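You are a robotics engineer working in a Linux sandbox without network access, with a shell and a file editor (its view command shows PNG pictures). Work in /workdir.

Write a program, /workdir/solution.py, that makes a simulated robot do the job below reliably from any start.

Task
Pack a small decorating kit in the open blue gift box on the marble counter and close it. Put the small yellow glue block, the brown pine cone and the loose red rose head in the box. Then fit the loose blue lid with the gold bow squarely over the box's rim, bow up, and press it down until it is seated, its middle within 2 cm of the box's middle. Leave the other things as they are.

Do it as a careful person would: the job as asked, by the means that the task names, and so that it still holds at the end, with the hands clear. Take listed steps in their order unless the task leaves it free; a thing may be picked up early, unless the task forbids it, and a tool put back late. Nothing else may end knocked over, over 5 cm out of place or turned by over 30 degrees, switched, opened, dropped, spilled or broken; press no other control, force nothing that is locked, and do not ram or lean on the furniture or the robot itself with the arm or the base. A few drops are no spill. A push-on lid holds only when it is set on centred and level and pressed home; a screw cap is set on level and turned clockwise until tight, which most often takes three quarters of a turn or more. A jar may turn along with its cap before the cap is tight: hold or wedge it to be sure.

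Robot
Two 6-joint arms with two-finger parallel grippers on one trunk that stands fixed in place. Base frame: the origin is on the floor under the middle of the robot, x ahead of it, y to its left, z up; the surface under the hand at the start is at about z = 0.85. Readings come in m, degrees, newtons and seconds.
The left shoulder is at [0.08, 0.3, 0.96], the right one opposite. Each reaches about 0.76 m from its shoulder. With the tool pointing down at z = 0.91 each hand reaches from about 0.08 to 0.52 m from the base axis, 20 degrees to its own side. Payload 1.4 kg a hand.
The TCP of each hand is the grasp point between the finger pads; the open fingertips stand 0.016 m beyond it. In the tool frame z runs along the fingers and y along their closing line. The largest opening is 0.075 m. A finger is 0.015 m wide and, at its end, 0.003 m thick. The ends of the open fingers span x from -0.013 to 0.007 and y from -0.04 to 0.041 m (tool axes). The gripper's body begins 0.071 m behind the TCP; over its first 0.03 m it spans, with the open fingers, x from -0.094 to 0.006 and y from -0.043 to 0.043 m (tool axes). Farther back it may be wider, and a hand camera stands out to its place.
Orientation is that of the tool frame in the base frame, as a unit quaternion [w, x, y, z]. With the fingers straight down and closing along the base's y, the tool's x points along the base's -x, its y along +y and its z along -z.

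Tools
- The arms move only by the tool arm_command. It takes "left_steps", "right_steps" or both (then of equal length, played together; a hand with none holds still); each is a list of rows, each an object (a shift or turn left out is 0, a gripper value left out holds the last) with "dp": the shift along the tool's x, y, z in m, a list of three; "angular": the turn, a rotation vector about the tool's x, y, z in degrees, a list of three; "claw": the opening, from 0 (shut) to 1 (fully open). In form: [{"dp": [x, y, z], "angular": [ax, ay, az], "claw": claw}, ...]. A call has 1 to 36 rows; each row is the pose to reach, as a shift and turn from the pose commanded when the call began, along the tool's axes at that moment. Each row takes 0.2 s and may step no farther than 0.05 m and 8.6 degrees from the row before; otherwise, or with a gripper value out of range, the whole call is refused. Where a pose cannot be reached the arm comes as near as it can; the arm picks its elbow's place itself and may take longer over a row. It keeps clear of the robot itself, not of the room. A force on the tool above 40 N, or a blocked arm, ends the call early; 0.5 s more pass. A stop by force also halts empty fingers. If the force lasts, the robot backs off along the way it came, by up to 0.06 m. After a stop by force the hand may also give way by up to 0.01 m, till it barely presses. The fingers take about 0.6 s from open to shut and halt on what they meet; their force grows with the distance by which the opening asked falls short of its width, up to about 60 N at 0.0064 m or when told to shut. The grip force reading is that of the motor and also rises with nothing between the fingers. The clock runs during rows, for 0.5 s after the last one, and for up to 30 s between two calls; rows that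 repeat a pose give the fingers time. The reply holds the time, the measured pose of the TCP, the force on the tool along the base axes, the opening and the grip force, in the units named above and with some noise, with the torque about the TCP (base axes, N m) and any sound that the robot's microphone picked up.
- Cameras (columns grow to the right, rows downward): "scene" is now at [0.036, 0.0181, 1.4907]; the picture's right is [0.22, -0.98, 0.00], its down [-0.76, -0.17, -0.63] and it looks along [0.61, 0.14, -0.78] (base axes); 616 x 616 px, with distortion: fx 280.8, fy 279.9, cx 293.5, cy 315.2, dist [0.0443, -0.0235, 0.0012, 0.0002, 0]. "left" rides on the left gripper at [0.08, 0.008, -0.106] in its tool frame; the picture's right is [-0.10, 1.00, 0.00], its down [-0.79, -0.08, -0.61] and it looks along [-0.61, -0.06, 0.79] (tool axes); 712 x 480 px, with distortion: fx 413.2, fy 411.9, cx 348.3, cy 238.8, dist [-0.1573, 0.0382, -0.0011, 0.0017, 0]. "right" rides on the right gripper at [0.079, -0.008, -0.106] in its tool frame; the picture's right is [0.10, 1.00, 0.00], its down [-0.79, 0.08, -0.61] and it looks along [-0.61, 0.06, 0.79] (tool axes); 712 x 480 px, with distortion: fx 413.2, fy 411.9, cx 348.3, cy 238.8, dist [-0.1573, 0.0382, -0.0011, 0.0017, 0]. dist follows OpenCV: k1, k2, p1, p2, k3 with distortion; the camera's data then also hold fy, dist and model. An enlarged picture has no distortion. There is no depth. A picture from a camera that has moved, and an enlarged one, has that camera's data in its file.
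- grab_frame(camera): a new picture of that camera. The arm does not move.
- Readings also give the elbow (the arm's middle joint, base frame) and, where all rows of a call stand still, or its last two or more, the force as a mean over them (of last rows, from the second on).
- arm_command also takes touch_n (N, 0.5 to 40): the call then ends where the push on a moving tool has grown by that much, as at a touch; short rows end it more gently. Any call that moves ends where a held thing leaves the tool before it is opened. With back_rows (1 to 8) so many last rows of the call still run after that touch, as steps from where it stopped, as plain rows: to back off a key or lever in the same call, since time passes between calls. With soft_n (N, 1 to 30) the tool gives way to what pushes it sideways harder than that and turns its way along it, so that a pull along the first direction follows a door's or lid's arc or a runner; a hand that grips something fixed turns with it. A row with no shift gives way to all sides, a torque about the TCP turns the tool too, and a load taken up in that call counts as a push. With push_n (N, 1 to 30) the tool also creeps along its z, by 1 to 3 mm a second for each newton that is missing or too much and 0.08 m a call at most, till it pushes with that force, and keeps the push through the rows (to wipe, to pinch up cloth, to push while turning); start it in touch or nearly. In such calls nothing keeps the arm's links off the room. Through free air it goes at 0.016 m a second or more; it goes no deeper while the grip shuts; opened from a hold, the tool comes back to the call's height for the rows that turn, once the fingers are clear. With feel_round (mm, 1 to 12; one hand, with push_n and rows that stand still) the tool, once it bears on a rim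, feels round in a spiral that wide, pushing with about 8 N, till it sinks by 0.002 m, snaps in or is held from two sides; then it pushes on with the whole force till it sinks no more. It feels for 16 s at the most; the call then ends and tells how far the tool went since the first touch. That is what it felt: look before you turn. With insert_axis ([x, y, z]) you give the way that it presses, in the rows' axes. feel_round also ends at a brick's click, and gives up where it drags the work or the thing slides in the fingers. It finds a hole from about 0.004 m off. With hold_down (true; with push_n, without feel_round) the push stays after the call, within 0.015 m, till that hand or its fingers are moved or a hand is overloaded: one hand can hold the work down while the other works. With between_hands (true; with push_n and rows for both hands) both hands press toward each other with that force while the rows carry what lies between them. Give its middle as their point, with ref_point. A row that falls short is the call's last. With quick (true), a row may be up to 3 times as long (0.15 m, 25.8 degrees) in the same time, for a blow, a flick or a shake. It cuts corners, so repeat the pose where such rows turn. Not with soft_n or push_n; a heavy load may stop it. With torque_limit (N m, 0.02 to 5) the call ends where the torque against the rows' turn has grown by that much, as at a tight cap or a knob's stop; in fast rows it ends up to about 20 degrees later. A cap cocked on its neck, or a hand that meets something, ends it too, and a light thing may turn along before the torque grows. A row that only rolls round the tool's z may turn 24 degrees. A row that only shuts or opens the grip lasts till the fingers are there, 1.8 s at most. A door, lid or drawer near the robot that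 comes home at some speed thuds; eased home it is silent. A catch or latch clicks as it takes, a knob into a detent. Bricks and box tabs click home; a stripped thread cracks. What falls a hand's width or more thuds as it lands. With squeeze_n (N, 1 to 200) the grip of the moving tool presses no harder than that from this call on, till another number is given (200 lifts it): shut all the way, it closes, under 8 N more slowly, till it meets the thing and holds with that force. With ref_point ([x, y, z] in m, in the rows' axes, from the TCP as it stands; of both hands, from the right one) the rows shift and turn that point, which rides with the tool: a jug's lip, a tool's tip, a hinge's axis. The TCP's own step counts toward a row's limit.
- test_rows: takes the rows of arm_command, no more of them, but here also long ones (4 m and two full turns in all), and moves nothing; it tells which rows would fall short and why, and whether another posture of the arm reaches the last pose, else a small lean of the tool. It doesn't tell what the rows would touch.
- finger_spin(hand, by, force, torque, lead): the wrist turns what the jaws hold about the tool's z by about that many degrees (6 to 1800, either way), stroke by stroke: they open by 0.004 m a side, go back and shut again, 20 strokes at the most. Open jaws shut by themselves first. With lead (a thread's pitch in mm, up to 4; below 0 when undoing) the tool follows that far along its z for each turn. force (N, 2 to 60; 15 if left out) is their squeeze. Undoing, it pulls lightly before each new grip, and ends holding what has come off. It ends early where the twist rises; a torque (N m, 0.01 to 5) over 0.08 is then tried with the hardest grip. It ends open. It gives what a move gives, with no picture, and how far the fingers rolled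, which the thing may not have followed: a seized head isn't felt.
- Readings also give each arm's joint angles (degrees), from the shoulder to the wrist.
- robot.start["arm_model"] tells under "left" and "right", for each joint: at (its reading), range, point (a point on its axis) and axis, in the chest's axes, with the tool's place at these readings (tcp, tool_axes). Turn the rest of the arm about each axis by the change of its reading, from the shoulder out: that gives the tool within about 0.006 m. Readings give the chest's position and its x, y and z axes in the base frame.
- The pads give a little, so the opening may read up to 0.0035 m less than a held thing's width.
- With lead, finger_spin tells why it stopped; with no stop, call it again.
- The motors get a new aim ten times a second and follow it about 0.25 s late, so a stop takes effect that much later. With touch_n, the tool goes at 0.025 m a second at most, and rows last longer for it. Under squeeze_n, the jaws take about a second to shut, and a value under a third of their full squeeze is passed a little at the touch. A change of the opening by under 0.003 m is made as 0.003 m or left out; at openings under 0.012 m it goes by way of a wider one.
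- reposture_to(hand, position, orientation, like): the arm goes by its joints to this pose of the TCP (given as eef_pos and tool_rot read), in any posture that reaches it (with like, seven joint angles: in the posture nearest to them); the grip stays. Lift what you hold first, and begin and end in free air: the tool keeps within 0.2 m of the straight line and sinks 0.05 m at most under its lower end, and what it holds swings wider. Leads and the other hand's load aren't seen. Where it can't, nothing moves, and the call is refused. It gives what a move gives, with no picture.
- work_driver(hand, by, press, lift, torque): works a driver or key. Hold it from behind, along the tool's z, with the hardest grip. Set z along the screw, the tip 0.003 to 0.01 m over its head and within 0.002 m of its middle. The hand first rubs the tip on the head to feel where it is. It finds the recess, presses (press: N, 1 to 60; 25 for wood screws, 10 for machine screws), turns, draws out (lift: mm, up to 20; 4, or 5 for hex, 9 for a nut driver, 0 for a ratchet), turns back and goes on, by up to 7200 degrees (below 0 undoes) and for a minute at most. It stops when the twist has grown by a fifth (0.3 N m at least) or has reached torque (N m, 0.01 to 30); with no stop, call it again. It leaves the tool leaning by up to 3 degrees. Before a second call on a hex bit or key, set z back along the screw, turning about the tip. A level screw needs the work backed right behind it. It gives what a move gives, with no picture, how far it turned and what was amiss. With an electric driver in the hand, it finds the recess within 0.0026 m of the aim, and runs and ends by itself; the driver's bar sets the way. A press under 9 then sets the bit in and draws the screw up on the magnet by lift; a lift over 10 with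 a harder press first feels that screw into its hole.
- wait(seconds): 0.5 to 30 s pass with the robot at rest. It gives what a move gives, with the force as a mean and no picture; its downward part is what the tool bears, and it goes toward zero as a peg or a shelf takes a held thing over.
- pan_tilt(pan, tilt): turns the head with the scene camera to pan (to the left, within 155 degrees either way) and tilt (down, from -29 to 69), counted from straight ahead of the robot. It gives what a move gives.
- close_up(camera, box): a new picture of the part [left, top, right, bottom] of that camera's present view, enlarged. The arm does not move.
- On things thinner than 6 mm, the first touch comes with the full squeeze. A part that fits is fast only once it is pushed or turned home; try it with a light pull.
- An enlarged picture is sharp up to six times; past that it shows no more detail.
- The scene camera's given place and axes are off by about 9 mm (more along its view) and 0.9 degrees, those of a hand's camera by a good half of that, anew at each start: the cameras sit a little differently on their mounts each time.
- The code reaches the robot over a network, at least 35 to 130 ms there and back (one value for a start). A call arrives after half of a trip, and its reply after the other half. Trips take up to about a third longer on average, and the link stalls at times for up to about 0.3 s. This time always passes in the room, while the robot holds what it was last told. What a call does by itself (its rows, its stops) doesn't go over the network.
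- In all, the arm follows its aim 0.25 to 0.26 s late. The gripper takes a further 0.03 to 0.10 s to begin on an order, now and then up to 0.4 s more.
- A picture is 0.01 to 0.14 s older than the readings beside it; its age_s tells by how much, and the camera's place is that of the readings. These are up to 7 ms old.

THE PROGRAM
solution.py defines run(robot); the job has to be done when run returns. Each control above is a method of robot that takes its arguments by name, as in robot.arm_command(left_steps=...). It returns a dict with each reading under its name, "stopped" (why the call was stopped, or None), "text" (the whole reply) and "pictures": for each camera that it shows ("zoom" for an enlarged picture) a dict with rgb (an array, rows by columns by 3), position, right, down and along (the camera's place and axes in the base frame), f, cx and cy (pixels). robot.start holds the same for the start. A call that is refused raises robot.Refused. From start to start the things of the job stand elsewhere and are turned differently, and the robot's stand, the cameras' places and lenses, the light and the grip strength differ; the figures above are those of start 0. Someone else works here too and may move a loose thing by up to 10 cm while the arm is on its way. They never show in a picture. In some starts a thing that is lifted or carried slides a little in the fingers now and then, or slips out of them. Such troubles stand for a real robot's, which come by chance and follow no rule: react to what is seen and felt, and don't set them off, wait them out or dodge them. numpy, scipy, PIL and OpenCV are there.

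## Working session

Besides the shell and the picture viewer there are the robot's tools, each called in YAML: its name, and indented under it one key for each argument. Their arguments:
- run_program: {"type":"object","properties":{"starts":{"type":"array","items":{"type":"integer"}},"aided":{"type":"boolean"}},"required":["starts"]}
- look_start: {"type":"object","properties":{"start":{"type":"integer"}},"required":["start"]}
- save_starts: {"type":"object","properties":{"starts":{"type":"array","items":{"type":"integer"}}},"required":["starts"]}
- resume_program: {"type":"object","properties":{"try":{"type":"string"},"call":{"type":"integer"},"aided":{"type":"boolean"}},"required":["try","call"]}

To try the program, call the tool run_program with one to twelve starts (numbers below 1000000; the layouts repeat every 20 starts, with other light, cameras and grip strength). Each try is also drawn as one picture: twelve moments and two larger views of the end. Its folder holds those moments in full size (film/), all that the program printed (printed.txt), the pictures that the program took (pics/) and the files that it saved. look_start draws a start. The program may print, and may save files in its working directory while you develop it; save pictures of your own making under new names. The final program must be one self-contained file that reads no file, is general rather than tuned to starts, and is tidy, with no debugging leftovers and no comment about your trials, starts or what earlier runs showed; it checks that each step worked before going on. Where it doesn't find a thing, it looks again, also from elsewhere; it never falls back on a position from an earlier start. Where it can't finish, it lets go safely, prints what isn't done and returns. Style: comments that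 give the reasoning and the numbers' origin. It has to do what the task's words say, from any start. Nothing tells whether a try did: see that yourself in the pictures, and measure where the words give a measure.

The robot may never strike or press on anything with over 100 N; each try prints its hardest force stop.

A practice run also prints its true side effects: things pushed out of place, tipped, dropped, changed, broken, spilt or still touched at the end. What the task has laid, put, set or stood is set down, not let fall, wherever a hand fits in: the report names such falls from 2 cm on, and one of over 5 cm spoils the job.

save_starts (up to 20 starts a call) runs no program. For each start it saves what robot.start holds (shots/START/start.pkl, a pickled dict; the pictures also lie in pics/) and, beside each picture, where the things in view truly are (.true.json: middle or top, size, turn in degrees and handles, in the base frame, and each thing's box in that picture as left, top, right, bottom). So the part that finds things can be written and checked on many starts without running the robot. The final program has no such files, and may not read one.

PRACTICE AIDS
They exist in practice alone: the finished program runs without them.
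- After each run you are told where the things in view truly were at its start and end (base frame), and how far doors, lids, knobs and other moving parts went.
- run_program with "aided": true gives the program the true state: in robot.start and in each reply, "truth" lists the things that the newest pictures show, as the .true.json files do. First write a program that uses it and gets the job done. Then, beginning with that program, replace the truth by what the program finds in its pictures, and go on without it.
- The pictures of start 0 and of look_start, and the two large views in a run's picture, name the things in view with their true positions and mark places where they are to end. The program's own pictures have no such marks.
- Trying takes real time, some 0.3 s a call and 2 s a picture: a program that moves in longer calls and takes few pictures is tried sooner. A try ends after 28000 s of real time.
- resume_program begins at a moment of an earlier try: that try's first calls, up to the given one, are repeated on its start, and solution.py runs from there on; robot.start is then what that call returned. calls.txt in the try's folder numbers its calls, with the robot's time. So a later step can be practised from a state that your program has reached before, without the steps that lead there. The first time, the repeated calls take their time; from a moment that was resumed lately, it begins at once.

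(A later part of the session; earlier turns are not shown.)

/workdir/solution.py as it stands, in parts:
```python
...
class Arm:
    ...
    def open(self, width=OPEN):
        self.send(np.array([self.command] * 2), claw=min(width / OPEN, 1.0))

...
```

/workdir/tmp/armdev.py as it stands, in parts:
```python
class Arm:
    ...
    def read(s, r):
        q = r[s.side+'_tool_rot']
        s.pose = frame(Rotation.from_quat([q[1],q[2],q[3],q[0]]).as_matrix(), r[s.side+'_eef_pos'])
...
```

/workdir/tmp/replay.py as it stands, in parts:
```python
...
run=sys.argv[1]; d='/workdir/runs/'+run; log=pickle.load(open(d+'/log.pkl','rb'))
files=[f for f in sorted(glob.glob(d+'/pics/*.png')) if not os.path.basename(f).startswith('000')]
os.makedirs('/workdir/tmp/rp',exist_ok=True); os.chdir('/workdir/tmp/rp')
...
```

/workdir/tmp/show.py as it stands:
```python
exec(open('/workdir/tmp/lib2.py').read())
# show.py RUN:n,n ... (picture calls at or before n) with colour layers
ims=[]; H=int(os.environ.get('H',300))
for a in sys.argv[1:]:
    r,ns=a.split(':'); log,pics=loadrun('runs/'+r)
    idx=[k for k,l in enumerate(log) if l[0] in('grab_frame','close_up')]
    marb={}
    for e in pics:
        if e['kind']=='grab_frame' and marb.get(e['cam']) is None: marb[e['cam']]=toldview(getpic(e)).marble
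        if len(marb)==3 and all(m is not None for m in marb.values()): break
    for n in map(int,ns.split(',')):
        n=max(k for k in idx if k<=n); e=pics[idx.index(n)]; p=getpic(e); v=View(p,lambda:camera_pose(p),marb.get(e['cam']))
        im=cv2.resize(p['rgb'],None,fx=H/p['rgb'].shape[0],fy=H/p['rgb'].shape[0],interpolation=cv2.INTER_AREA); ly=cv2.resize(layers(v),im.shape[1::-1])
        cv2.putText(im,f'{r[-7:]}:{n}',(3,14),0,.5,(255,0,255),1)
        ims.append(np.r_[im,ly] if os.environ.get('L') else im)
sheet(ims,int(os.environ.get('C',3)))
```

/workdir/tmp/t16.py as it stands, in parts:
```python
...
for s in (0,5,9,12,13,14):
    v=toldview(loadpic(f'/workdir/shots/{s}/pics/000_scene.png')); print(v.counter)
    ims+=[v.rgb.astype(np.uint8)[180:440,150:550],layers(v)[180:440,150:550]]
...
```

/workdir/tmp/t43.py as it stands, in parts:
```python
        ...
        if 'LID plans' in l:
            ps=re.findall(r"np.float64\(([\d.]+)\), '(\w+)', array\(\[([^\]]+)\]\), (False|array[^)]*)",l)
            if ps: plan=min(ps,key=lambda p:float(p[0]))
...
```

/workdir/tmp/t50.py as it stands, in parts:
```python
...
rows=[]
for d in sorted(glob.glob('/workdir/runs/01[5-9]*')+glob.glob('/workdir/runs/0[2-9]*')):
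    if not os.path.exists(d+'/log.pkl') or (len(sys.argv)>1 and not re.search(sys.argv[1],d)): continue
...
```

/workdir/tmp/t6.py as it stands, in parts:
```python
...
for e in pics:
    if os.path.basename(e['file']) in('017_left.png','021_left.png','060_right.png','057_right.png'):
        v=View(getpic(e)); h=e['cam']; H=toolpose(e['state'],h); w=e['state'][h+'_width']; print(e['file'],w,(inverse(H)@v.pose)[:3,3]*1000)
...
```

```bash
cd /workdir && grep -n "^\[14[3-7]" runs/033_start48/log.txt | cut -c1-200; grep "^\[\(9[0-9]\| 9[0-9]\|1[0-2][0-9]\)" runs/033_start48/log.txt | grep -v "  err\|match\|search" | cut -c1-190 | head -50; H=330 C=4 python3 tmp/show.py 033_start48:146,147,120,126
```

```text
308:[143 l]   tip 0
309:[144 sz]     TRUE lid ([0.488, 0.328, 0.923], 164.0, 1, [0.896, 0.95]) est-true [ 19.9  -9.9 -11. ]
310:[144 sz]   held vs plan [ 0.  0. -0.  0. -0.  0.]
311:[144 sz] FIT costs [   7.7    0.  2358.9 2482.2]
312:[146 l]   tip 0
313:[147 sz]   match gift box Box 0.015 0.27 0.53 [ 0. -0.]
314:[147 sz]   match gift box Box 0.11 0.28 0.46 [-1.  73.2]
315:[147 sz]   fit gift box 0.85 39
316:[147 sz]   saw gift box [594.6 -13.7 850. ] 2.7 moved [0. 0. 0.] miss [ 0.   0.2  0.2  0.6 -0.4 -0.2]
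317:[147 sz]   fit lid 0.74 17
318:[147 sz] MISHAP the lid is not seen in the hand
[ 90 sz]   width 22.3 0.8
[ 91 sz] REPLY stopped in row 4 (right hand): the held thing left the tool; the commanded pose is now the measured one ['stopped in row 4 (right hand): the held thing left the tool; the comm
[ 91 sz] MISHAP the right arm stopped in row 4 (right hand): the held thing left the tool
[ 96 sz]   saw rose head [ 517.6 -215.2  987.1] -0.2 moved [ 0.5 -0.6  0.5] miss [ 0.5 -0.5 -0. ]
[ 96 sz]     TRUE rose head ([0.531, -0.198, 1.001], -156.0, 11, [0.98, 1.023]) est-true [-13.1 -17.2   3.1]
[ 96 sz] DROP rose head cost 7.9 uv [-19.2  21.8] turn/tip/bank [-17.    2.1  12.2] fall 10 tilt 33
[ 99 sz]   fit gift box 0.81 85
[ 99 sz]   saw gift box [594.7 -14.4 850. ] 2.6 moved [ 0. -0.  0.] miss [ 0.1 -0.1  0.1 -0.3 -0.3  0.1]
[ 99 sz]   fit gift box 0.74 61
[ 99 sz]   saw gift box [594.5 -14.3 850. ] 2.6 moved [-0.2  0.   0. ] miss [ 0.1 -0.2  0.2 -0.4  1.1  0. ]
[ 99 sz]     TRUE gift box ([0.581, 0.001, 0.898], 94.0, 0, [0.85, 0.947]) est-true [ 13.5 -15.3   0.3]
[103 sz] REPLY stopped in row 5 (right hand): the held thing left the tool; the commanded pose is now the measured one ['stopped in row 5 (right hand): the held thing left the tool; the comm
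[103 sz] MISHAP the right arm stopped in row 5 (right hand): the held thing left the tool
[105 sz] LOST rose head [576.7  -1.9 892.8]
[109 sz]   fit gift box 0.82 82
[109 sz]   saw gift box [594.5 -14.3 850. ] 2.6 moved [ 0. -0.  0.] miss [ 0.   0.   0.3 -0.1 -0.5  0. ]
[120 r]   fit gift box 0.74 116
[120 r]   saw gift box [594.8 -14.3 850. ] 2.6 moved [0.4 0.1 0. ] miss [ 0.1  0.1 -0.1 -0.4 -0.6 -0.3]
[120 r] PEEK right 34 28
[125 sz]   fit gift box 0.84 77
[125 sz]   saw gift box [594.8 -14.2 850. ] 2.6 moved [0. 0. 0.] miss [ 0.3 -0.2  0.3  0.4 -0.4 -0.3]
[125 sz]   fit gift box 0.73 105
[125 sz]   saw gift box [595.1 -13.8 850. ] 2.6 moved [0.2 0.4 0. ] miss [ 0.  -0.  -0.  -0.  -0.1  0. ]
[125 sz]     TRUE gift box ([0.581, 0.001, 0.898], 94.0, 0, [0.85, 0.947]) est-true [ 14.1 -14.8   0.3]
[128 sz]   fit gift box 0.84 99
[128 sz]   saw gift box [595.1 -13.8 850. ] 2.6 moved [0. 0. 0.] miss [ 0.4  0.  -0.2  0.9 -0.1 -0.2]
[128 sz]   fit gift box 0.72 115
[128 sz]   saw gift box [594.8 -13.7 850. ] 2.6 moved [-0.3  0.1  0. ] miss [ 0.3 -0.1  0.   0.2  0.3 -0.3]
[128 sz]     TRUE gift box ([0.581, 0.001, 0.898], 94.0, 0, [0.85, 0.947]) est-true [ 13.8 -14.7   0.3]
```

View /workdir/tmp/m.png

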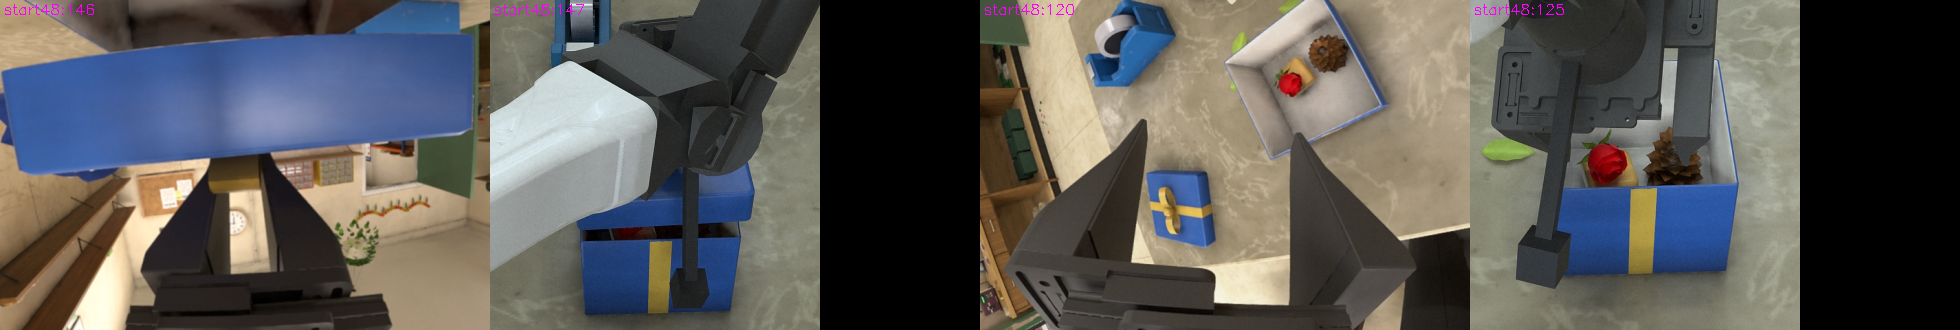

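```bash
cd /workdir; python3 -c "import ast;ast.parse(open('solution.py').read())"; tail -5 solution.py
```

```text
        if not item.packed:
            print(f"Not done: the {item.name} is not in the box.")
    print("The kit is packed and the box is closed." if job.lid.packed
          else "Not done: the lid is not seated on the box.")
    robot.save()  #DEV
```

run_program:
  starts: [50,51,52,53,54,55,56,57,58,59]

```text
start 50: the program ran to its end; ended at 364 s after 182 calls; force stops 0; side effects: none; picture: runs/038_start50/film.png
truly, at the start (base frame, m): glue block middle [0.423, -0.195, 0.861], turned -144.0 degrees; gift box middle [0.502, -0.032, 0.898], turned 140.0 degrees; pine cone middle [0.534, -0.184, 0.878], turned 37.0 degrees; rose head middle [0.479, -0.261, 0.867], turned -89.0 degrees; box lid middle [0.583, 0.167, 0.876], turned -78.0 degrees; fern bunch middle [0.57, -0.582, 0.894], turned -90.0 degrees; fallen leaf middle [0.689, 0.057, 0.852], turned -90.0 degrees; fallen leaf middle [0.741, -0.059, 0.852], turned 60.0 degrees; fallen leaf middle [0.74, 0.035, 0.852], turned -40.0 degrees
truly, at the end (base frame, m): gift box middle [0.516, -0.035, 0.898], turned 140.0 degrees; box lid middle [0.516, -0.034, 0.947], turned -40.0 degrees; rose petal middle [0.416, -0.613, 0.851], turned 110.0 degrees; fern bunch middle [0.57, -0.582, 0.894], turned -90.0 degrees; dye pail middle [0.529, -0.737, 0.925], turned -90.0 degrees; rose petal middle [0.672, 0.453, 0.852], turned -100.0 degrees
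truly, parts that move: blue tape dispenser roll turns from 0 (shut) to 360 (open) degrees: -0 at the start, -0 to -0 on the way, -0 at the end; blue small tape dispenser roll turns from 0 (shut) to 360 (open) degrees: -0 at the start, -0 to -0 on the way, -0 at the end
The kit is packed and the box is closed.

start 51: the program ran to its end; ended at 413 s after 195 calls; force stops 0; side effects: none; picture: runs/038_start51/film.png
truly, at the start (base frame, m): glue block middle [0.402, -0.074, 0.861], turned -170.0 degrees; gift box middle [0.446, 0.133, 0.898], turned 4.0 degrees; pine cone middle [0.502, -0.086, 0.878], turned -104.0 degrees; rose head middle [0.539, -0.183, 0.867], turned -168.0 degrees; box lid middle [0.425, 0.312, 0.876], turned 87.0 degrees; fern bunch middle [0.52, -0.532, 0.894], turned -90.0 degrees; fallen leaf middle [0.639, 0.107, 0.852], turned -90.0 degrees; fallen leaf middle [0.691, -0.009, 0.852], turned 60.0 degrees; fallen leaf middle [0.69, 0.085, 0.852], turned -40.0 degrees
truly, at the end (base frame, m): gift box middle [0.455, 0.116, 0.898], turned 6.0 degrees; box lid middle [0.456, 0.115, 0.947], turned -174.0 degrees; rose petal middle [0.366, -0.563, 0.851], turned 110.0 degrees; fern bunch middle [0.52, -0.532, 0.894], turned -90.0 degrees; dye pail middle [0.479, -0.687, 0.925], turned -90.0 degrees; rose petal middle [0.622, 0.503, 0.852], turned -100.0 degrees
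truly, parts that move: blue tape dispenser roll turns from 0 (shut) to 360 (open) degrees: -0 at the start, -0 to -0 on the way, -0 at the end; blue small tape dispenser roll turns from 0 (shut) to 360 (open) degrees: -0 at the start, -0 to -0 on the way, -0 at the end
Mishap: the glue block has moved.
The kit is packed and the box is closed.

start 52: the program ran to its end; ended at 449 s after 231 calls; force stops 0; side effects: none; picture: runs/038_start52/film.png
truly, at the start (base frame, m): glue block middle [0.583, -0.135, 0.861], turned -83.0 degrees; gift box middle [0.541, 0.027, 0.898], turned -57.0 degrees; pine cone middle [0.665, -0.242, 0.878], turned -101.0 degrees; rose head middle [0.599, -0.206, 0.867], turned 170.0 degrees; box lid middle [0.635, 0.279, 0.876], turned -54.0 degrees; fern bunch middle [0.62, -0.582, 0.894], turned -90.0 degrees; fallen leaf middle [0.739, 0.057, 0.852], turned -90.0 degrees
truly, at the end (base frame, m): gift box middle [0.549, 0.021, 0.898], turned -57.0 degrees; box lid middle [0.549, 0.02, 0.947], turned -57.0 degrees; rose petal middle [0.466, -0.613, 0.851], turned 110.0 degrees; fern bunch middle [0.62, -0.582, 0.894], turned -90.0 degrees; dye pail middle [0.579, -0.737, 0.925], turned -90.0 degrees; bouquet in orange paper middle [0.176, -0.862, 1.093], turned -90.0 degrees
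truly, parts that move: blue small tape dispenser roll turns from 0 (shut) to 360 (open) degrees: -0 at the start, -0 to -0 on the way, -0 at the end; blue tape dispenser roll turns from 0 (shut) to 360 (open) degrees: -0 at the start, -0 to -0 on the way, -0 at the end
Mishap: the right arm stopped in row 6 (right hand): the held thing left the tool.
Mishap: the right arm stopped in row 5 (right hand): the held thing left the tool.
The kit is packed and the box is closed.

start 53: the program ran to its end; ended at 470 s after 224 calls; force stops 0; side effects: none; picture: runs/038_start53/film.png
truly, at the start (base frame, m): glue block middle [0.457, -0.194, 0.861], turned 151.0 degrees; gift box middle [0.469, -0.033, 0.898], turned 51.0 degrees; pine cone middle [0.604, -0.141, 0.878], turned -140.0 degrees; rose head middle [0.626, -0.215, 0.867], turned -130.0 degrees; box lid middle [0.581, 0.172, 0.876], turned -28.0 degrees; fern bunch middle [0.57, -0.582, 0.894], turned -90.0 degrees; fallen leaf middle [0.689, 0.057, 0.852], turned -90.0 degrees; fallen leaf middle [0.741, -0.059, 0.852], turned 60.0 degrees; fallen leaf middle [0.74, 0.035, 0.852], turned -40.0 degrees
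truly, at the end (base frame, m): gift box middle [0.479, -0.034, 0.898], turned 52.0 degrees; box lid middle [0.478, -0.034, 0.947], turned -38.0 degrees; rose petal middle [0.416, -0.613, 0.851], turned 110.0 degrees; fern bunch middle [0.57, -0.582, 0.894], turned -90.0 degrees; dye pail middle [0.529, -0.737, 0.925], turned -90.0 degrees; rose petal middle [0.672, 0.453, 0.852], turned -100.0 degrees
truly, parts that move: blue tape dispenser roll turns from 0 (shut) to 360 (open) degrees: -0 at the start, -0 to -0 on the way, -0 at the end; blue small tape dispenser roll turns from 0 (shut) to 360 (open) degrees: -0 at the start, -0 to -0 on the way, -0 at the end
Mishap: the right arm stopped in row 12 (right hand): the held thing left the tool.
Mishap: the right arm stopped in row 5 (right hand): the held thing left the tool.
Mishap: the fingers missed the rose head.
Mishap: the lid has moved.
The kit is packed and the box is closed.

start 54: the program ran to its end; ended at 361 s after 177 calls; force stops 0; side effects: none; picture: runs/038_start54/film.png
truly, at the start (base frame, m): glue block middle [0.432, -0.177, 0.861], turned 156.0 degrees; gift box middle [0.558, -0.079, 0.898], turned 89.0 degrees; pine cone middle [0.546, -0.192, 0.878], turned 19.0 degrees; rose head middle [0.587, -0.261, 0.867], turned 99.0 degrees; box lid middle [0.477, 0.195, 0.876], turned 36.0 degrees; fern bunch middle [0.57, -0.632, 0.894], turned -90.0 degrees; fallen leaf middle [0.741, -0.109, 0.852], turned 60.0 degrees; fallen leaf middle [0.689, 0.007, 0.852], turned -90.0 degrees; fallen leaf middle [0.74, -0.015, 0.852], turned -40.0 degrees
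truly, at the end (base frame, m): gift box middle [0.572, -0.072, 0.898], turned 88.0 degrees; box lid middle [0.571, -0.073, 0.947], turned -1.0 degrees; rose petal middle [0.416, -0.663, 0.851], turned 110.0 degrees; fern bunch middle [0.57, -0.632, 0.894], turned -90.0 degrees; dye pail middle [0.529, -0.787, 0.925], turned -90.0 degrees
truly, parts that move: blue tape dispenser roll turns from 0 (shut) to 360 (open) degrees: -0 at the start, -0 to -0 on the way, -0 at the end; blue small tape dispenser roll turns from 0 (shut) to 360 (open) degrees: -0 at the start, -0 to -0 on the way, -0 at the end
The kit is packed and the box is closed.

start 55: the program ran to its end; ended at 412 s after 200 calls; force stops 0; side effects: none; picture: runs/038_start55/film.png
truly, at the start (base frame, m): glue block middle [0.475, -0.163, 0.861], turned 138.0 degrees; gift box middle [0.632, -0.056, 0.898], turned 0.0 degrees; pine cone middle [0.581, -0.2, 0.878], turned 54.0 degrees; rose head middle [0.449, -0.253, 0.867], turned -8.0 degrees; box lid middle [0.572, 0.167, 0.876], turned 129.0 degrees; fern bunch middle [0.57, -0.582, 0.894], turned -90.0 degrees; fallen leaf middle [0.689, 0.057, 0.852], turned -90.0 degrees; fallen leaf middle [0.74, 0.035, 0.852], turned -40.0 degrees
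truly, at the end (base frame, m): gift box middle [0.644, -0.054, 0.898], turned 2.0 degrees; box lid middle [0.643, -0.055, 0.947], turned -178.0 degrees; rose petal middle [0.416, -0.613, 0.851], turned 110.0 degrees; fern bunch middle [0.57, -0.582, 0.894], turned -90.0 degrees; dye pail middle [0.529, -0.737, 0.925], turned -90.0 degrees; rose petal middle [0.672, 0.453, 0.852], turned -100.0 degrees
truly, parts that move: blue small tape dispenser roll turns from 0 (shut) to 360 (open) degrees: -0 at the start, -0 to -0 on the way, -0 at the end; blue tape dispenser roll turns from 0 (shut) to 360 (open) degrees: -0 at the start, -0 to -0 on the way, -0 at the end
The kit is packed and the box is closed.

start 56: the program ran to its end; ended at 376 s after 182 calls; force stops 0; side effects: none; picture: runs/038_start56/film.png
truly, at the start (base frame, m): glue block middle [0.554, -0.111, 0.861], turned -78.0 degrees; gift box middle [0.51, 0.019, 0.898], turned 179.0 degrees; pine cone middle [0.493, -0.182, 0.878], turned 147.0 degrees; rose head middle [0.61, -0.17, 0.867], turned -80.0 degrees; box lid middle [0.541, 0.351, 0.876], turned -179.0 degrees; fern bunch middle [0.57, -0.532, 0.894], turned -90.0 degrees; rose petal middle [0.672, 0.503, 0.852], turned -100.0 degrees; fallen leaf middle [0.689, 0.107, 0.852], turned -90.0 degrees; fallen leaf middle [0.74, 0.085, 0.852], turned -40.0 degrees; fallen leaf middle [0.741, -0.009, 0.852], turned 60.0 degrees
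truly, at the end (base frame, m): gift box middle [0.52, 0.029, 0.898], turned 178.0 degrees; box lid middle [0.519, 0.029, 0.947], turned 178.0 degrees; rose petal middle [0.416, -0.563, 0.851], turned 110.0 degrees; fern bunch middle [0.57, -0.532, 0.894], turned -90.0 degrees; dye pail middle [0.529, -0.687, 0.925], turned -90.0 degrees; rose petal middle [0.672, 0.503, 0.852], turned -100.0 degrees
truly, parts that move: blue small tape dispenser roll turns from 0 (shut) to 360 (open) degrees: -0 at the start, -0 to -0 on the way, -0 at the end; blue tape dispenser roll turns from 0 (shut) to 360 (open) degrees: -0 at the start, -0 to -0 on the way, -0 at the end
The kit is packed and the box is closed.

start 57: the program ran to its end; ended at 446 s after 210 calls; force stops 0; side effects: none; picture: runs/038_start57/film.png
truly, at the start (base frame, m): glue block middle [0.504, -0.196, 0.861], turned 50.0 degrees; gift box middle [0.642, -0.047, 0.898], turned 94.0 degrees; pine cone middle [0.652, -0.165, 0.878], turned -126.0 degrees; rose head middle [0.617, -0.241, 0.867], turned 69.0 degrees; box lid middle [0.639, 0.144, 0.876], turned 166.0 degrees; fern bunch middle [0.62, -0.582, 0.894], turned -90.0 degrees; fallen leaf middle [0.739, 0.057, 0.852], turned -90.0 degrees
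truly, at the end (base frame, m): gift box middle [0.651, -0.048, 0.898], turned 96.0 degrees; box lid middle [0.651, -0.049, 0.947], turned -174.0 degrees; rose petal middle [0.466, -0.613, 0.851], turned 110.0 degrees; fern bunch middle [0.62, -0.582, 0.894], turned -90.0 degrees; bouquet in orange paper middle [0.176, -0.862, 1.093], turned -90.0 degrees; dye pail middle [0.579, -0.737, 0.925], turned -90.0 degrees
truly, parts that move: blue small tape dispenser roll turns from 0 (shut) to 360 (open) degrees: -0 at the start, -0 to -0 on the way, -0 at the end; blue tape dispenser roll turns from 0 (shut) to 360 (open) degrees: -0 at the start, -0 to -0 on the way, -0 at the end
Mishap: the glue block is not seen where it was.
Mishap: the pine cone has moved.
The kit is packed and the box is closed.

start 58: the program ran to its end; ended at 325 s after 164 calls; force stops 0; side effects: none; picture: runs/038_start58/film.png
truly, at the start (base frame, m): glue block middle [0.502, -0.232, 0.861], turned 32.0 degrees; gift box middle [0.479, -0.058, 0.898], turned 37.0 degrees; pine cone middle [0.652, -0.208, 0.878], turned -37.0 degrees; rose head middle [0.606, -0.301, 0.867], turned 131.0 degrees; box lid middle [0.482, 0.217, 0.876], turned 163.0 degrees; fern bunch middle [0.57, -0.632, 0.894], turned -90.0 degrees; fallen leaf middle [0.741, -0.109, 0.852], turned 60.0 degrees; fallen leaf middle [0.689, 0.007, 0.852], turned -90.0 degrees; fallen leaf middle [0.74, -0.015, 0.852], turned -40.0 degrees
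truly, at the end (base frame, m): gift box middle [0.488, -0.063, 0.898], turned 37.0 degrees; box lid middle [0.487, -0.063, 0.947], turned 127.0 degrees; rose petal middle [0.416, -0.663, 0.851], turned 110.0 degrees; fern bunch middle [0.57, -0.632, 0.894], turned -90.0 degrees; dye pail middle [0.529, -0.787, 0.925], turned -90.0 degrees; rose petal middle [0.672, 0.403, 0.852], turned -100.0 degrees
truly, parts that move: blue tape dispenser roll turns from 0 (shut) to 360 (open) degrees: -0 at the start, -0 to -0 on the way, -0 at the end; blue small tape dispenser roll turns from 0 (shut) to 360 (open) degrees: -0 at the start, -0 to -0 on the way, -0 at the end
The kit is packed and the box is closed.

start 59: the program ran to its end; ended at 358 s after 179 calls; force stops 0; side effects: none; picture: runs/038_start59/film.png
truly, at the start (base frame, m): glue block middle [0.453, -0.252, 0.861], turned 127.0 degrees; gift box middle [0.562, -0.037, 0.898], turned 23.0 degrees; pine cone middle [0.649, -0.171, 0.878], turned -87.0 degrees; rose head middle [0.585, -0.25, 0.867], turned 25.0 degrees; box lid middle [0.498, 0.21, 0.876], turned 5.0 degrees; fern bunch middle [0.57, -0.582, 0.894], turned -90.0 degrees; fallen leaf middle [0.689, 0.057, 0.852], turned -90.0 degrees; fallen leaf middle [0.741, -0.059, 0.852], turned 60.0 degrees; fallen leaf middle [0.74, 0.035, 0.852], turned -40.0 degrees
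truly, at the end (base frame, m): gift box middle [0.573, -0.041, 0.898], turned 23.0 degrees; box lid middle [0.573, -0.04, 0.947], turned -67.0 degrees; rose petal middle [0.416, -0.613, 0.851], turned 110.0 degrees; fern bunch middle [0.57, -0.582, 0.894], turned -90.0 degrees; dye pail middle [0.529, -0.737, 0.925], turned -90.0 degrees; rose petal middle [0.672, 0.453, 0.852], turned -100.0 degrees
truly, parts that move: blue tape dispenser roll turns from 0 (shut) to 360 (open) degrees: -0 at the start, -0 to -0 on the way, -0 at the end; blue small tape dispenser roll turns from 0 (shut) to 360 (open) degrees: -0 at the start, -0 to -0 on the way, -0 at the end
The kit is packed and the box is closed.
```

```bash
cd /workdir; cp solution.py tmp/sol038.py; cat > tmp/inbox.py <<'E'
# inbox.py RUNGLOB : the last hand picture over the packed box and the last scene picture of each try
import sys,glob,os,json,cv2,numpy as np,re
ims=[]
for d in sorted(glob.glob('/workdir/runs/'+sys.argv[1]+'*'),key=lambda d:int(d.split('start')[1])):
    fs=[f for f in sorted(glob.glob(d+'/pics/*.png')) if not os.path.basename(f).startswith('000')]
    wides=[k for k,f in enumerate(fs) if f.endswith('_scene.png')]
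    # the whole picture taken after packing is the last one that no search caused before the lid
    k=wides[int(os.environ.get('W',-1))]
    hand=[f for f in fs[:k] if f.endswith(('_right.png','_left.png'))][-1]
    zoom=[f for f in fs[:k] if f.endswith('_zoom.png')][-1]
    row=[]
    for f in (hand,zoom):
        im=cv2.imread(f); im=cv2.resize(im,None,fx=220/im.shape[0],fy=220/im.shape[0],interpolation=cv2.INTER_AREA); row.append(im)
    im=np.concatenate(row,1); im=cv2.resize(im,(546,220)); cv2.putText(im,d.split('/')[-1]+' '+os.path.basename(hand)[:3],(3,14),0,.5,(255,0,255),1); ims.append(im)
while len(ims)%3: ims.append(0*ims[0])
cv2.imwrite('/workdir/tmp/m.png',np.concatenate([np.concatenate(ims[k:k+3],1) for k in range(0,len(ims),3)]))
E
python3 tmp/inbox.py 038; for d in runs/038_*; do echo "== $d"; grep "MISHAP\|LOST\|  width\|felt\|DROP\|SHAPE\|MOVED" $d/log.txt | sed 's/np.float64//g; s/turn.tip.bank//; s/stopped in row//' | awk '{printf "%s; ", substr($0,1,100)}' | sed 's/  */ /g; s/DROP \([a-z]*\) [a-z]* cost \([0-9.]*\) uv[^;]*fall/DROP \1 \2 fall/g; s/ False//g; s/ sz\]/]/g' | cut -c1-1100; echo; done
```

```text
== runs/038_start50
[ 32] width 39.7 10.9; [ 35] felt 10.6; [ 38] DROP glue 2.7 fall 2 tilt 31; [ 66] width 37.9 5.7; [ 69] felt 6.2; [ 72] DROP pine 2.2 fall 0 tilt 11; [101] width 37.8 0.4 (0.037, 0.9); [104] felt 0.9; [107] DROP rose 2.3 fall 6 tilt 18; [154] width 15.0 51.9; 

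== runs/038_start51
[ 29] MOVED glue block [ 20.4 -96.9 0. ] [64.6 1.8 -0.5]; [ 29] MISHAP the glue block has moved; [ 42] SHAPE GlueOnEdge; [ 42] SHAPE Glue; [ 45] width 39.7 10.1; [ 48] felt 10.4; [ 51] DROP glue 3.3 fall 1 tilt 39; [ 83] width 36.3 7.5; [ 86] felt 7.4; [ 89] DROP pine 2.9 fall 1 tilt 25; [130] width 33.3 0.8 (0.0333, 1.2); [133] felt 1.0; [136] DROP rose 7.2 fall 8 tilt 27; [169] width 16.6 44.2; 

== runs/038_start52
[ 32] width 40.5 12.1; [ 35] felt 12.3; [ 38] DROP glue 3.4 fall 1 tilt 42; [ 68] width 18.2 10.1; [ 71] felt 9.8; [ 72] MISHAP the right arm 6 (right hand): the held thing left the tool; [ 77] LOST pine cone [ 668.3 -254.8 912.3]; [ 93] width 31.4 11.0; [ 96] felt 11.0; [ 97] MISHAP the right arm 5 (right hand): the held thing left the tool; [102] LOST pine cone [ 667.7 -247.2 906.5]; [119] width 38.0 12.1; [122] felt 11.7; [125] DROP pine 4.1 fall 4 tilt 29; [166] width 30.6 1.8 (0.0317, 7.2); [169] felt 1.5; [172] DROP rose 6.3 fall 10 tilt 48; [203] width 16.7 49.8; 

== runs/038_start53
[ 32] width 39.7 11.8; [ 35] felt 12.1; [ 38] DROP glue 2.9 fall 2 tilt 30; [ 67] width 39.0 8.2; [ 70] felt 8.1; [ 71] MISHAP the right arm 12 (right hand): the held thing left the tool; [ 76] LOST pine cone [ 575.7 -155.1 972. ]; [ 81] SHAPE LyingCone; [ 92] width 34.6 9.2; [ 95] felt 8.9; [ 98] DROP pine 2.4 fall 2 tilt 19; [105] MISHAP the right arm 5 (right hand): the held thing left the tool; [110] LOST pine cone [466.9 -71.5 886.5]; [114] MOVED gift box [ 6.3 5.5 -2.2] [ -4.6 -19.5 -11.5 0.2 -1.3 -8.1]; [133] width 36.2 0.7 (0.0362, 1.3); [136] MISHAP the fingers missed the rose head; [155] width 35.8 0.9 (0.0358, 0.8); [158] felt 0.7; [161] DROP rose 1.4 fall 1 tilt 13; [189] MOVED lid [-61.5 71.7 2.3] [ 37.9 -260.8 95.8 74.5 25.1 7.6]; [189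] MISHAP the lid has moved; [198] width 15.4 45.8; [203 l] MOVED lid [ 2.5 -2.1 -7. ] [-5.9 3. 15.7 10.9 12.3 4.8]; 

== runs/038_start54
[ 33] width 39.5 11.8; [ 36] felt 11.5; [ 39] DROP glue 2.9 fall 2 tilt 31; [ 54] MOVED gift box [ 1.8 2.6 -0.9] [-1.1 -8.8 -1.6 0.3 -0.9 1. ]; [ 66] width 38.8 5.3; [ 69] felt 5.3; [ 72] DROP pine 2.6 fall 1 tilt 28; [104] width 34.2 2.1 (0.0353, 8.7); [107] felt 1.9; [110] DROP rose 2.6 fall 6 tilt 38; [149] width 16.3 54.4; 

== runs/038_start55
[ 32] width 39.8 12.8; [ 35] felt 12.4; [ 38] DROP glue 4.6 fall 6 tilt 42; [ 65] width 36.1 12.3; [ 68] felt 11.7; [ 71] DROP pine 7.4 fall 9 tilt 50; [101] width 32.0 1.7 (0.0322, 0.4); [104] felt 0.8; [107] DROP rose 6.5 fall 10 tilt 34; [122] MOVED gift box [-2.2 -2.6 1.1] [ 1.2 9.1 2. 1.8 -0. -4.4]; [152] width 16.8 50.4; [172] width 16.8 42.1; 

== runs/038_start56
[ 32] width 40.2 13.5; [ 35] felt 13.8; [ 38] DROP glue 2.8 fall 2 tilt 32; [ 69] width 39.1 6.4; [ 72] felt 6.5; [ 75] DROP pine 2.4 fall 1 tilt 18; [118] width 34.4 2.3 (0.0358, 8.1); [121] felt 2.5; [124] DROP rose 1.1 fall 2 tilt 13; [155] width 16.9 54.0; 

== runs/038_start57
[ 25] MISHAP the glue block is not seen where it was; [ 39] width 40.2 5.7; [ 42] felt 6.2; [ 45] DROP glue 6.9 fall 6 tilt 47; [ 65] SHAPE LyingCone; [ 65] MISHAP the pine cone has moved; [ 67] MOVED pine cone [-28.4 -28.4 0. ] [-21.6 -13.6 6. ]; [ 71] SHAPE Cone; [ 79] width 36.6 9.7; [ 82] felt 9.8; [ 85] DROP pine 11.4 fall 11 tilt 44; [125] width 34.8 0.9 (0.0348, 1.0); [128] felt 0.5; [131] DROP rose 11.0 fall 13 tilt 53; [149] MOVED gift box [-0.9 3.2 0. ] [ 0.5 -10.2 2.6 0.2 -0.1 4.8]; [162] width 16.8 51.1; [182] width 16.8 50.7; [210] MOVED lid [ 1.4 -10.7 -0.7] [ -0.7 34.8 -3.3 -0.9 0.4 -14.9]; 

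== runs/038_start58
[ 24] SHAPE LyingCone; [ 33] width 39.7 13.8; [ 36] felt 13.8; [ 39] DROP glue 2.8 fall 2 tilt 30; [ 59] SHAPE Cone; [ 67] width 40.5 8.9; [ 70] felt 9.1; [ 73] DROP pine 5.1 fall 6 tilt 33; [102] width 38.2 0.5 (0.0382, 1.0); [105] felt 0.5; [108] DROP rose 0.6 fall 2 tilt 25; [138] width 16.7 52.7; 

== runs/038_start59
[ 28] SHAPE LyingCone; [ 32] width 39.8 11.4; [ 35] felt 11.4; [ 38] DROP glue 3.5 fall 4 tilt 31; [ 58] SHAPE Cone; [ 67] width 40.8 8.3; [ 70] felt 8.3; [ 73] DROP pine 8.0 fall 9 tilt 31; [114] width 32.1 1.7 (0.0326, 5.1); [117] felt 2.2; [120] DROP rose 5.5 fall 9 tilt 39; [150] width 16.5 55.0; 
```

View /workdir/tmp/m.png

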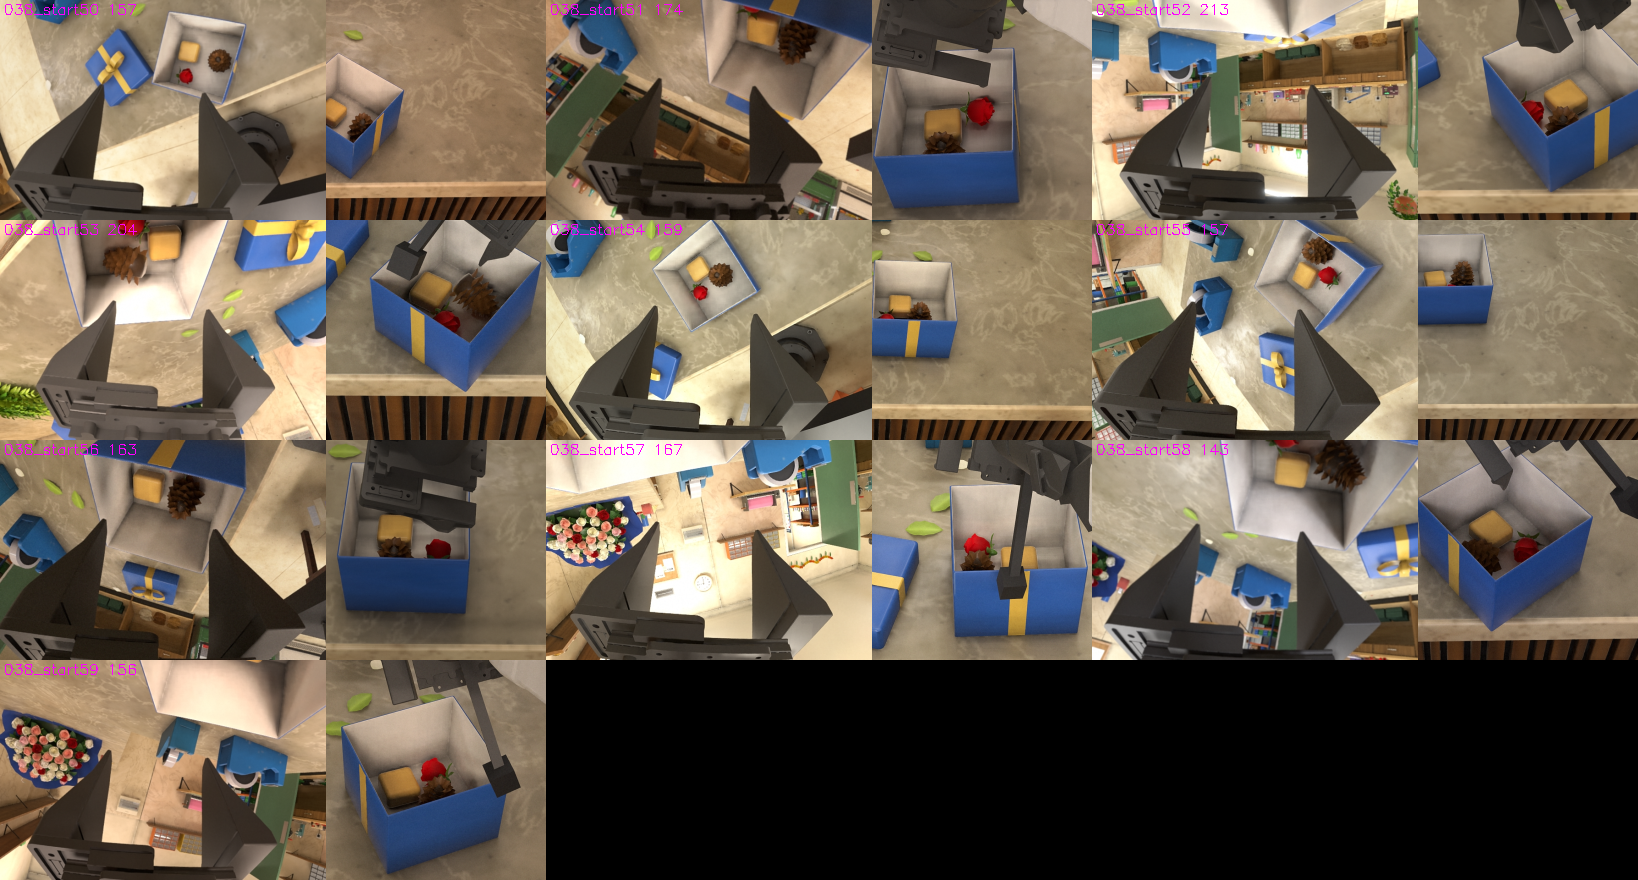

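```bash
cd /workdir && grep "^\[ \(5[0-9]\|6[0-9]\|7[7-9]\|8[0-9]\|9[0-3]\)" runs/038_start52/log.txt | grep -v "gift box\| lid\|rose\|0.11 " | cut -c1-150 | head -60; H=300 C=4 python3 tmp/show.py 038_start52:61,62,65,66,84,86,89,90
```

```text
[ 52 sz]   match glue block Glue 0.015 0.67 1.0 [-1.4  1.1]
[ 52 sz]   match glue block GlueOnEdge 0.015 0.6 1.0 [-8.9  1.1]
[ 52 sz]   saw glue block [579.1  21.  854. ] 30.7 moved [-0.5  0.3  0. ] miss [ 0.  -0.1  0.6]
[ 52 sz]   match glue block Glue 0.015 0.0 0.0 [0. 0.]
[ 52 sz]   match glue block GlueOnEdge 0.015 0.0 0.0 [0. 0.]
[ 54 sz]   match pine cone Cone 0.015 0.0 0.0 [0. 0.]
[ 54 sz]   match pine cone LyingCone 0.015 0.0 0.0 [0. 0.]
[ 56 sz]   match pine cone Cone 0.015 0.86 1.0 [-0.  0.]
[ 56 sz]   match pine cone LyingCone 0.015 0.8 1.0 [ 4.2 -2.3]
[ 56 sz]   saw pine cone [ 680.4 -254.   850. ] -20.0 moved [0. 0. 0.] miss [ 0. -0.  0.]
[ 56 sz] PICK pine cone Cone right cost 1.5 7.7 width 74 tilt 39
[ 60 sz]   match pine cone Cone 0.015 0.86 0.99 [-0.  0.]
[ 60 sz]   match pine cone LyingCone 0.015 0.81 1.0 [ 4.2 -2.3]
[ 60 sz]   saw pine cone [ 680.3 -254.   850. ] -20.0 moved [-0.  0.  0.] miss [ 0. -0.  0.]
[ 60 sz]   match pine cone Cone 0.015 0.79 1.0 [-11.    1.2]
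[ 60 sz]   match pine cone LyingCone 0.015 0.71 1.0 [-8.6  2.7]
[ 60 sz]   saw pine cone [ 680.2 -253.8  850. ] -20.0 moved [-0.1  0.2  0. ] miss [-0.1  0.2  0. ]
[ 64 sz]   match pine cone Cone 0.015 0.68 0.83 [-5.5  1. ]
[ 64 sz]   match pine cone LyingCone 0.015 0.77 0.9 [-2.1 -1.1]
[ 64 sz]   saw pine cone [ 679.7 -253.8  850. ] -20.0 moved [-0.5  0.1  0. ] miss [-0.  -1.4  0. ]
[ 64 sz]   match pine cone Cone 0.015 0.77 1.0 [3.6 3. ]
[ 64 sz]   match pine cone LyingCone 0.015 0.65 1.0 [4.  0.5]
[ 64 sz]   saw pine cone [ 680.  -253.6  850. ] -20.0 moved [0.3 0.1 0. ] miss [-0.6 -0.2  0. ]
[ 65 sz]   err [-0.7  0.5 -1.9 -2.8  5.1  4.8]
[ 65 sz]   err [-0.7  0.5 -1.9 -2.8  5.1  4.8]
[ 66 sz] REPLY stopped in row 3 (right hand): the held thing left the tool; the commanded pose is now the measured one ['stopped in row 3 (right hand)
[ 68 sz]   width 18.2 10.1 False
[ 77 sz] LOST pine cone [ 668.3 -254.8  912.3]
[ 82 sz]   match pine cone Cone 0.015 0.86 1.0 [3.8 8.4]
[ 82 sz]   match pine cone LyingCone 0.015 0.79 1.0 [8.5 5.9]
[ 82 sz]   saw pine cone [ 672.4 -246.4  850. ] -19.8 moved [3.8 8.4 0. ] miss [0. 0. 0.]
[ 82 sz] PICK pine cone Cone right cost 1.3 7.6 width 74 tilt 37
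[ 86 sz]   match pine cone Cone 0.015 0.87 1.0 [-0.  0.]
[ 86 sz]   match pine cone LyingCone 0.015 0.8 1.0 [ 4.2 -0.8]
[ 86 sz]   saw pine cone [ 672.4 -246.4  850. ] -19.8 moved [-0.  0.  0.] miss [ 0. -0.  0.]
[ 86 sz]   match pine cone Cone 0.015 0.83 0.94 [-2.3 -1.4]
[ 86 sz]   match pine cone LyingCone 0.015 0.73 0.99 [ 6.4 -1.5]
[ 86 sz]   saw pine cone [ 672.4 -246.5  850. ] -19.8 moved [-0.1 -0.1  0. ] miss [0.2 0.1 0. ]
[ 90 sz]   match pine cone Cone 0.015 0.83 0.95 [-1.8  0.3]
[ 90 sz]   match pine cone LyingCone 0.015 0.87 1.0 [ 2.  -1.9]
[ 90 sz]   saw pine cone [ 671.9 -246.4  850. ] -19.8 moved [-0.5  0.1  0. ] miss [ 0.  -0.6  0. ]
[ 90 sz]   match pine cone Cone 0.015 0.79 1.0 [ 2.7 -1.3]
[ 90 sz]   match pine cone LyingCone 0.015 0.66 1.0 [3.7 1.5]
[ 90 sz]   saw pine cone [ 671.9 -246.5  850. ] -19.8 moved [-0. -0.  0.] miss [ 0.3 -0.2  0. ]
[ 91 sz]   err [ 1.7 -0.2 -1.3 -2.2 -3.8  0.4]
[ 91 sz]   err [ 1.7 -0.2 -1.3 -2.2 -3.8  0.4]
[ 93 sz]   width 31.4 11.0 False
```

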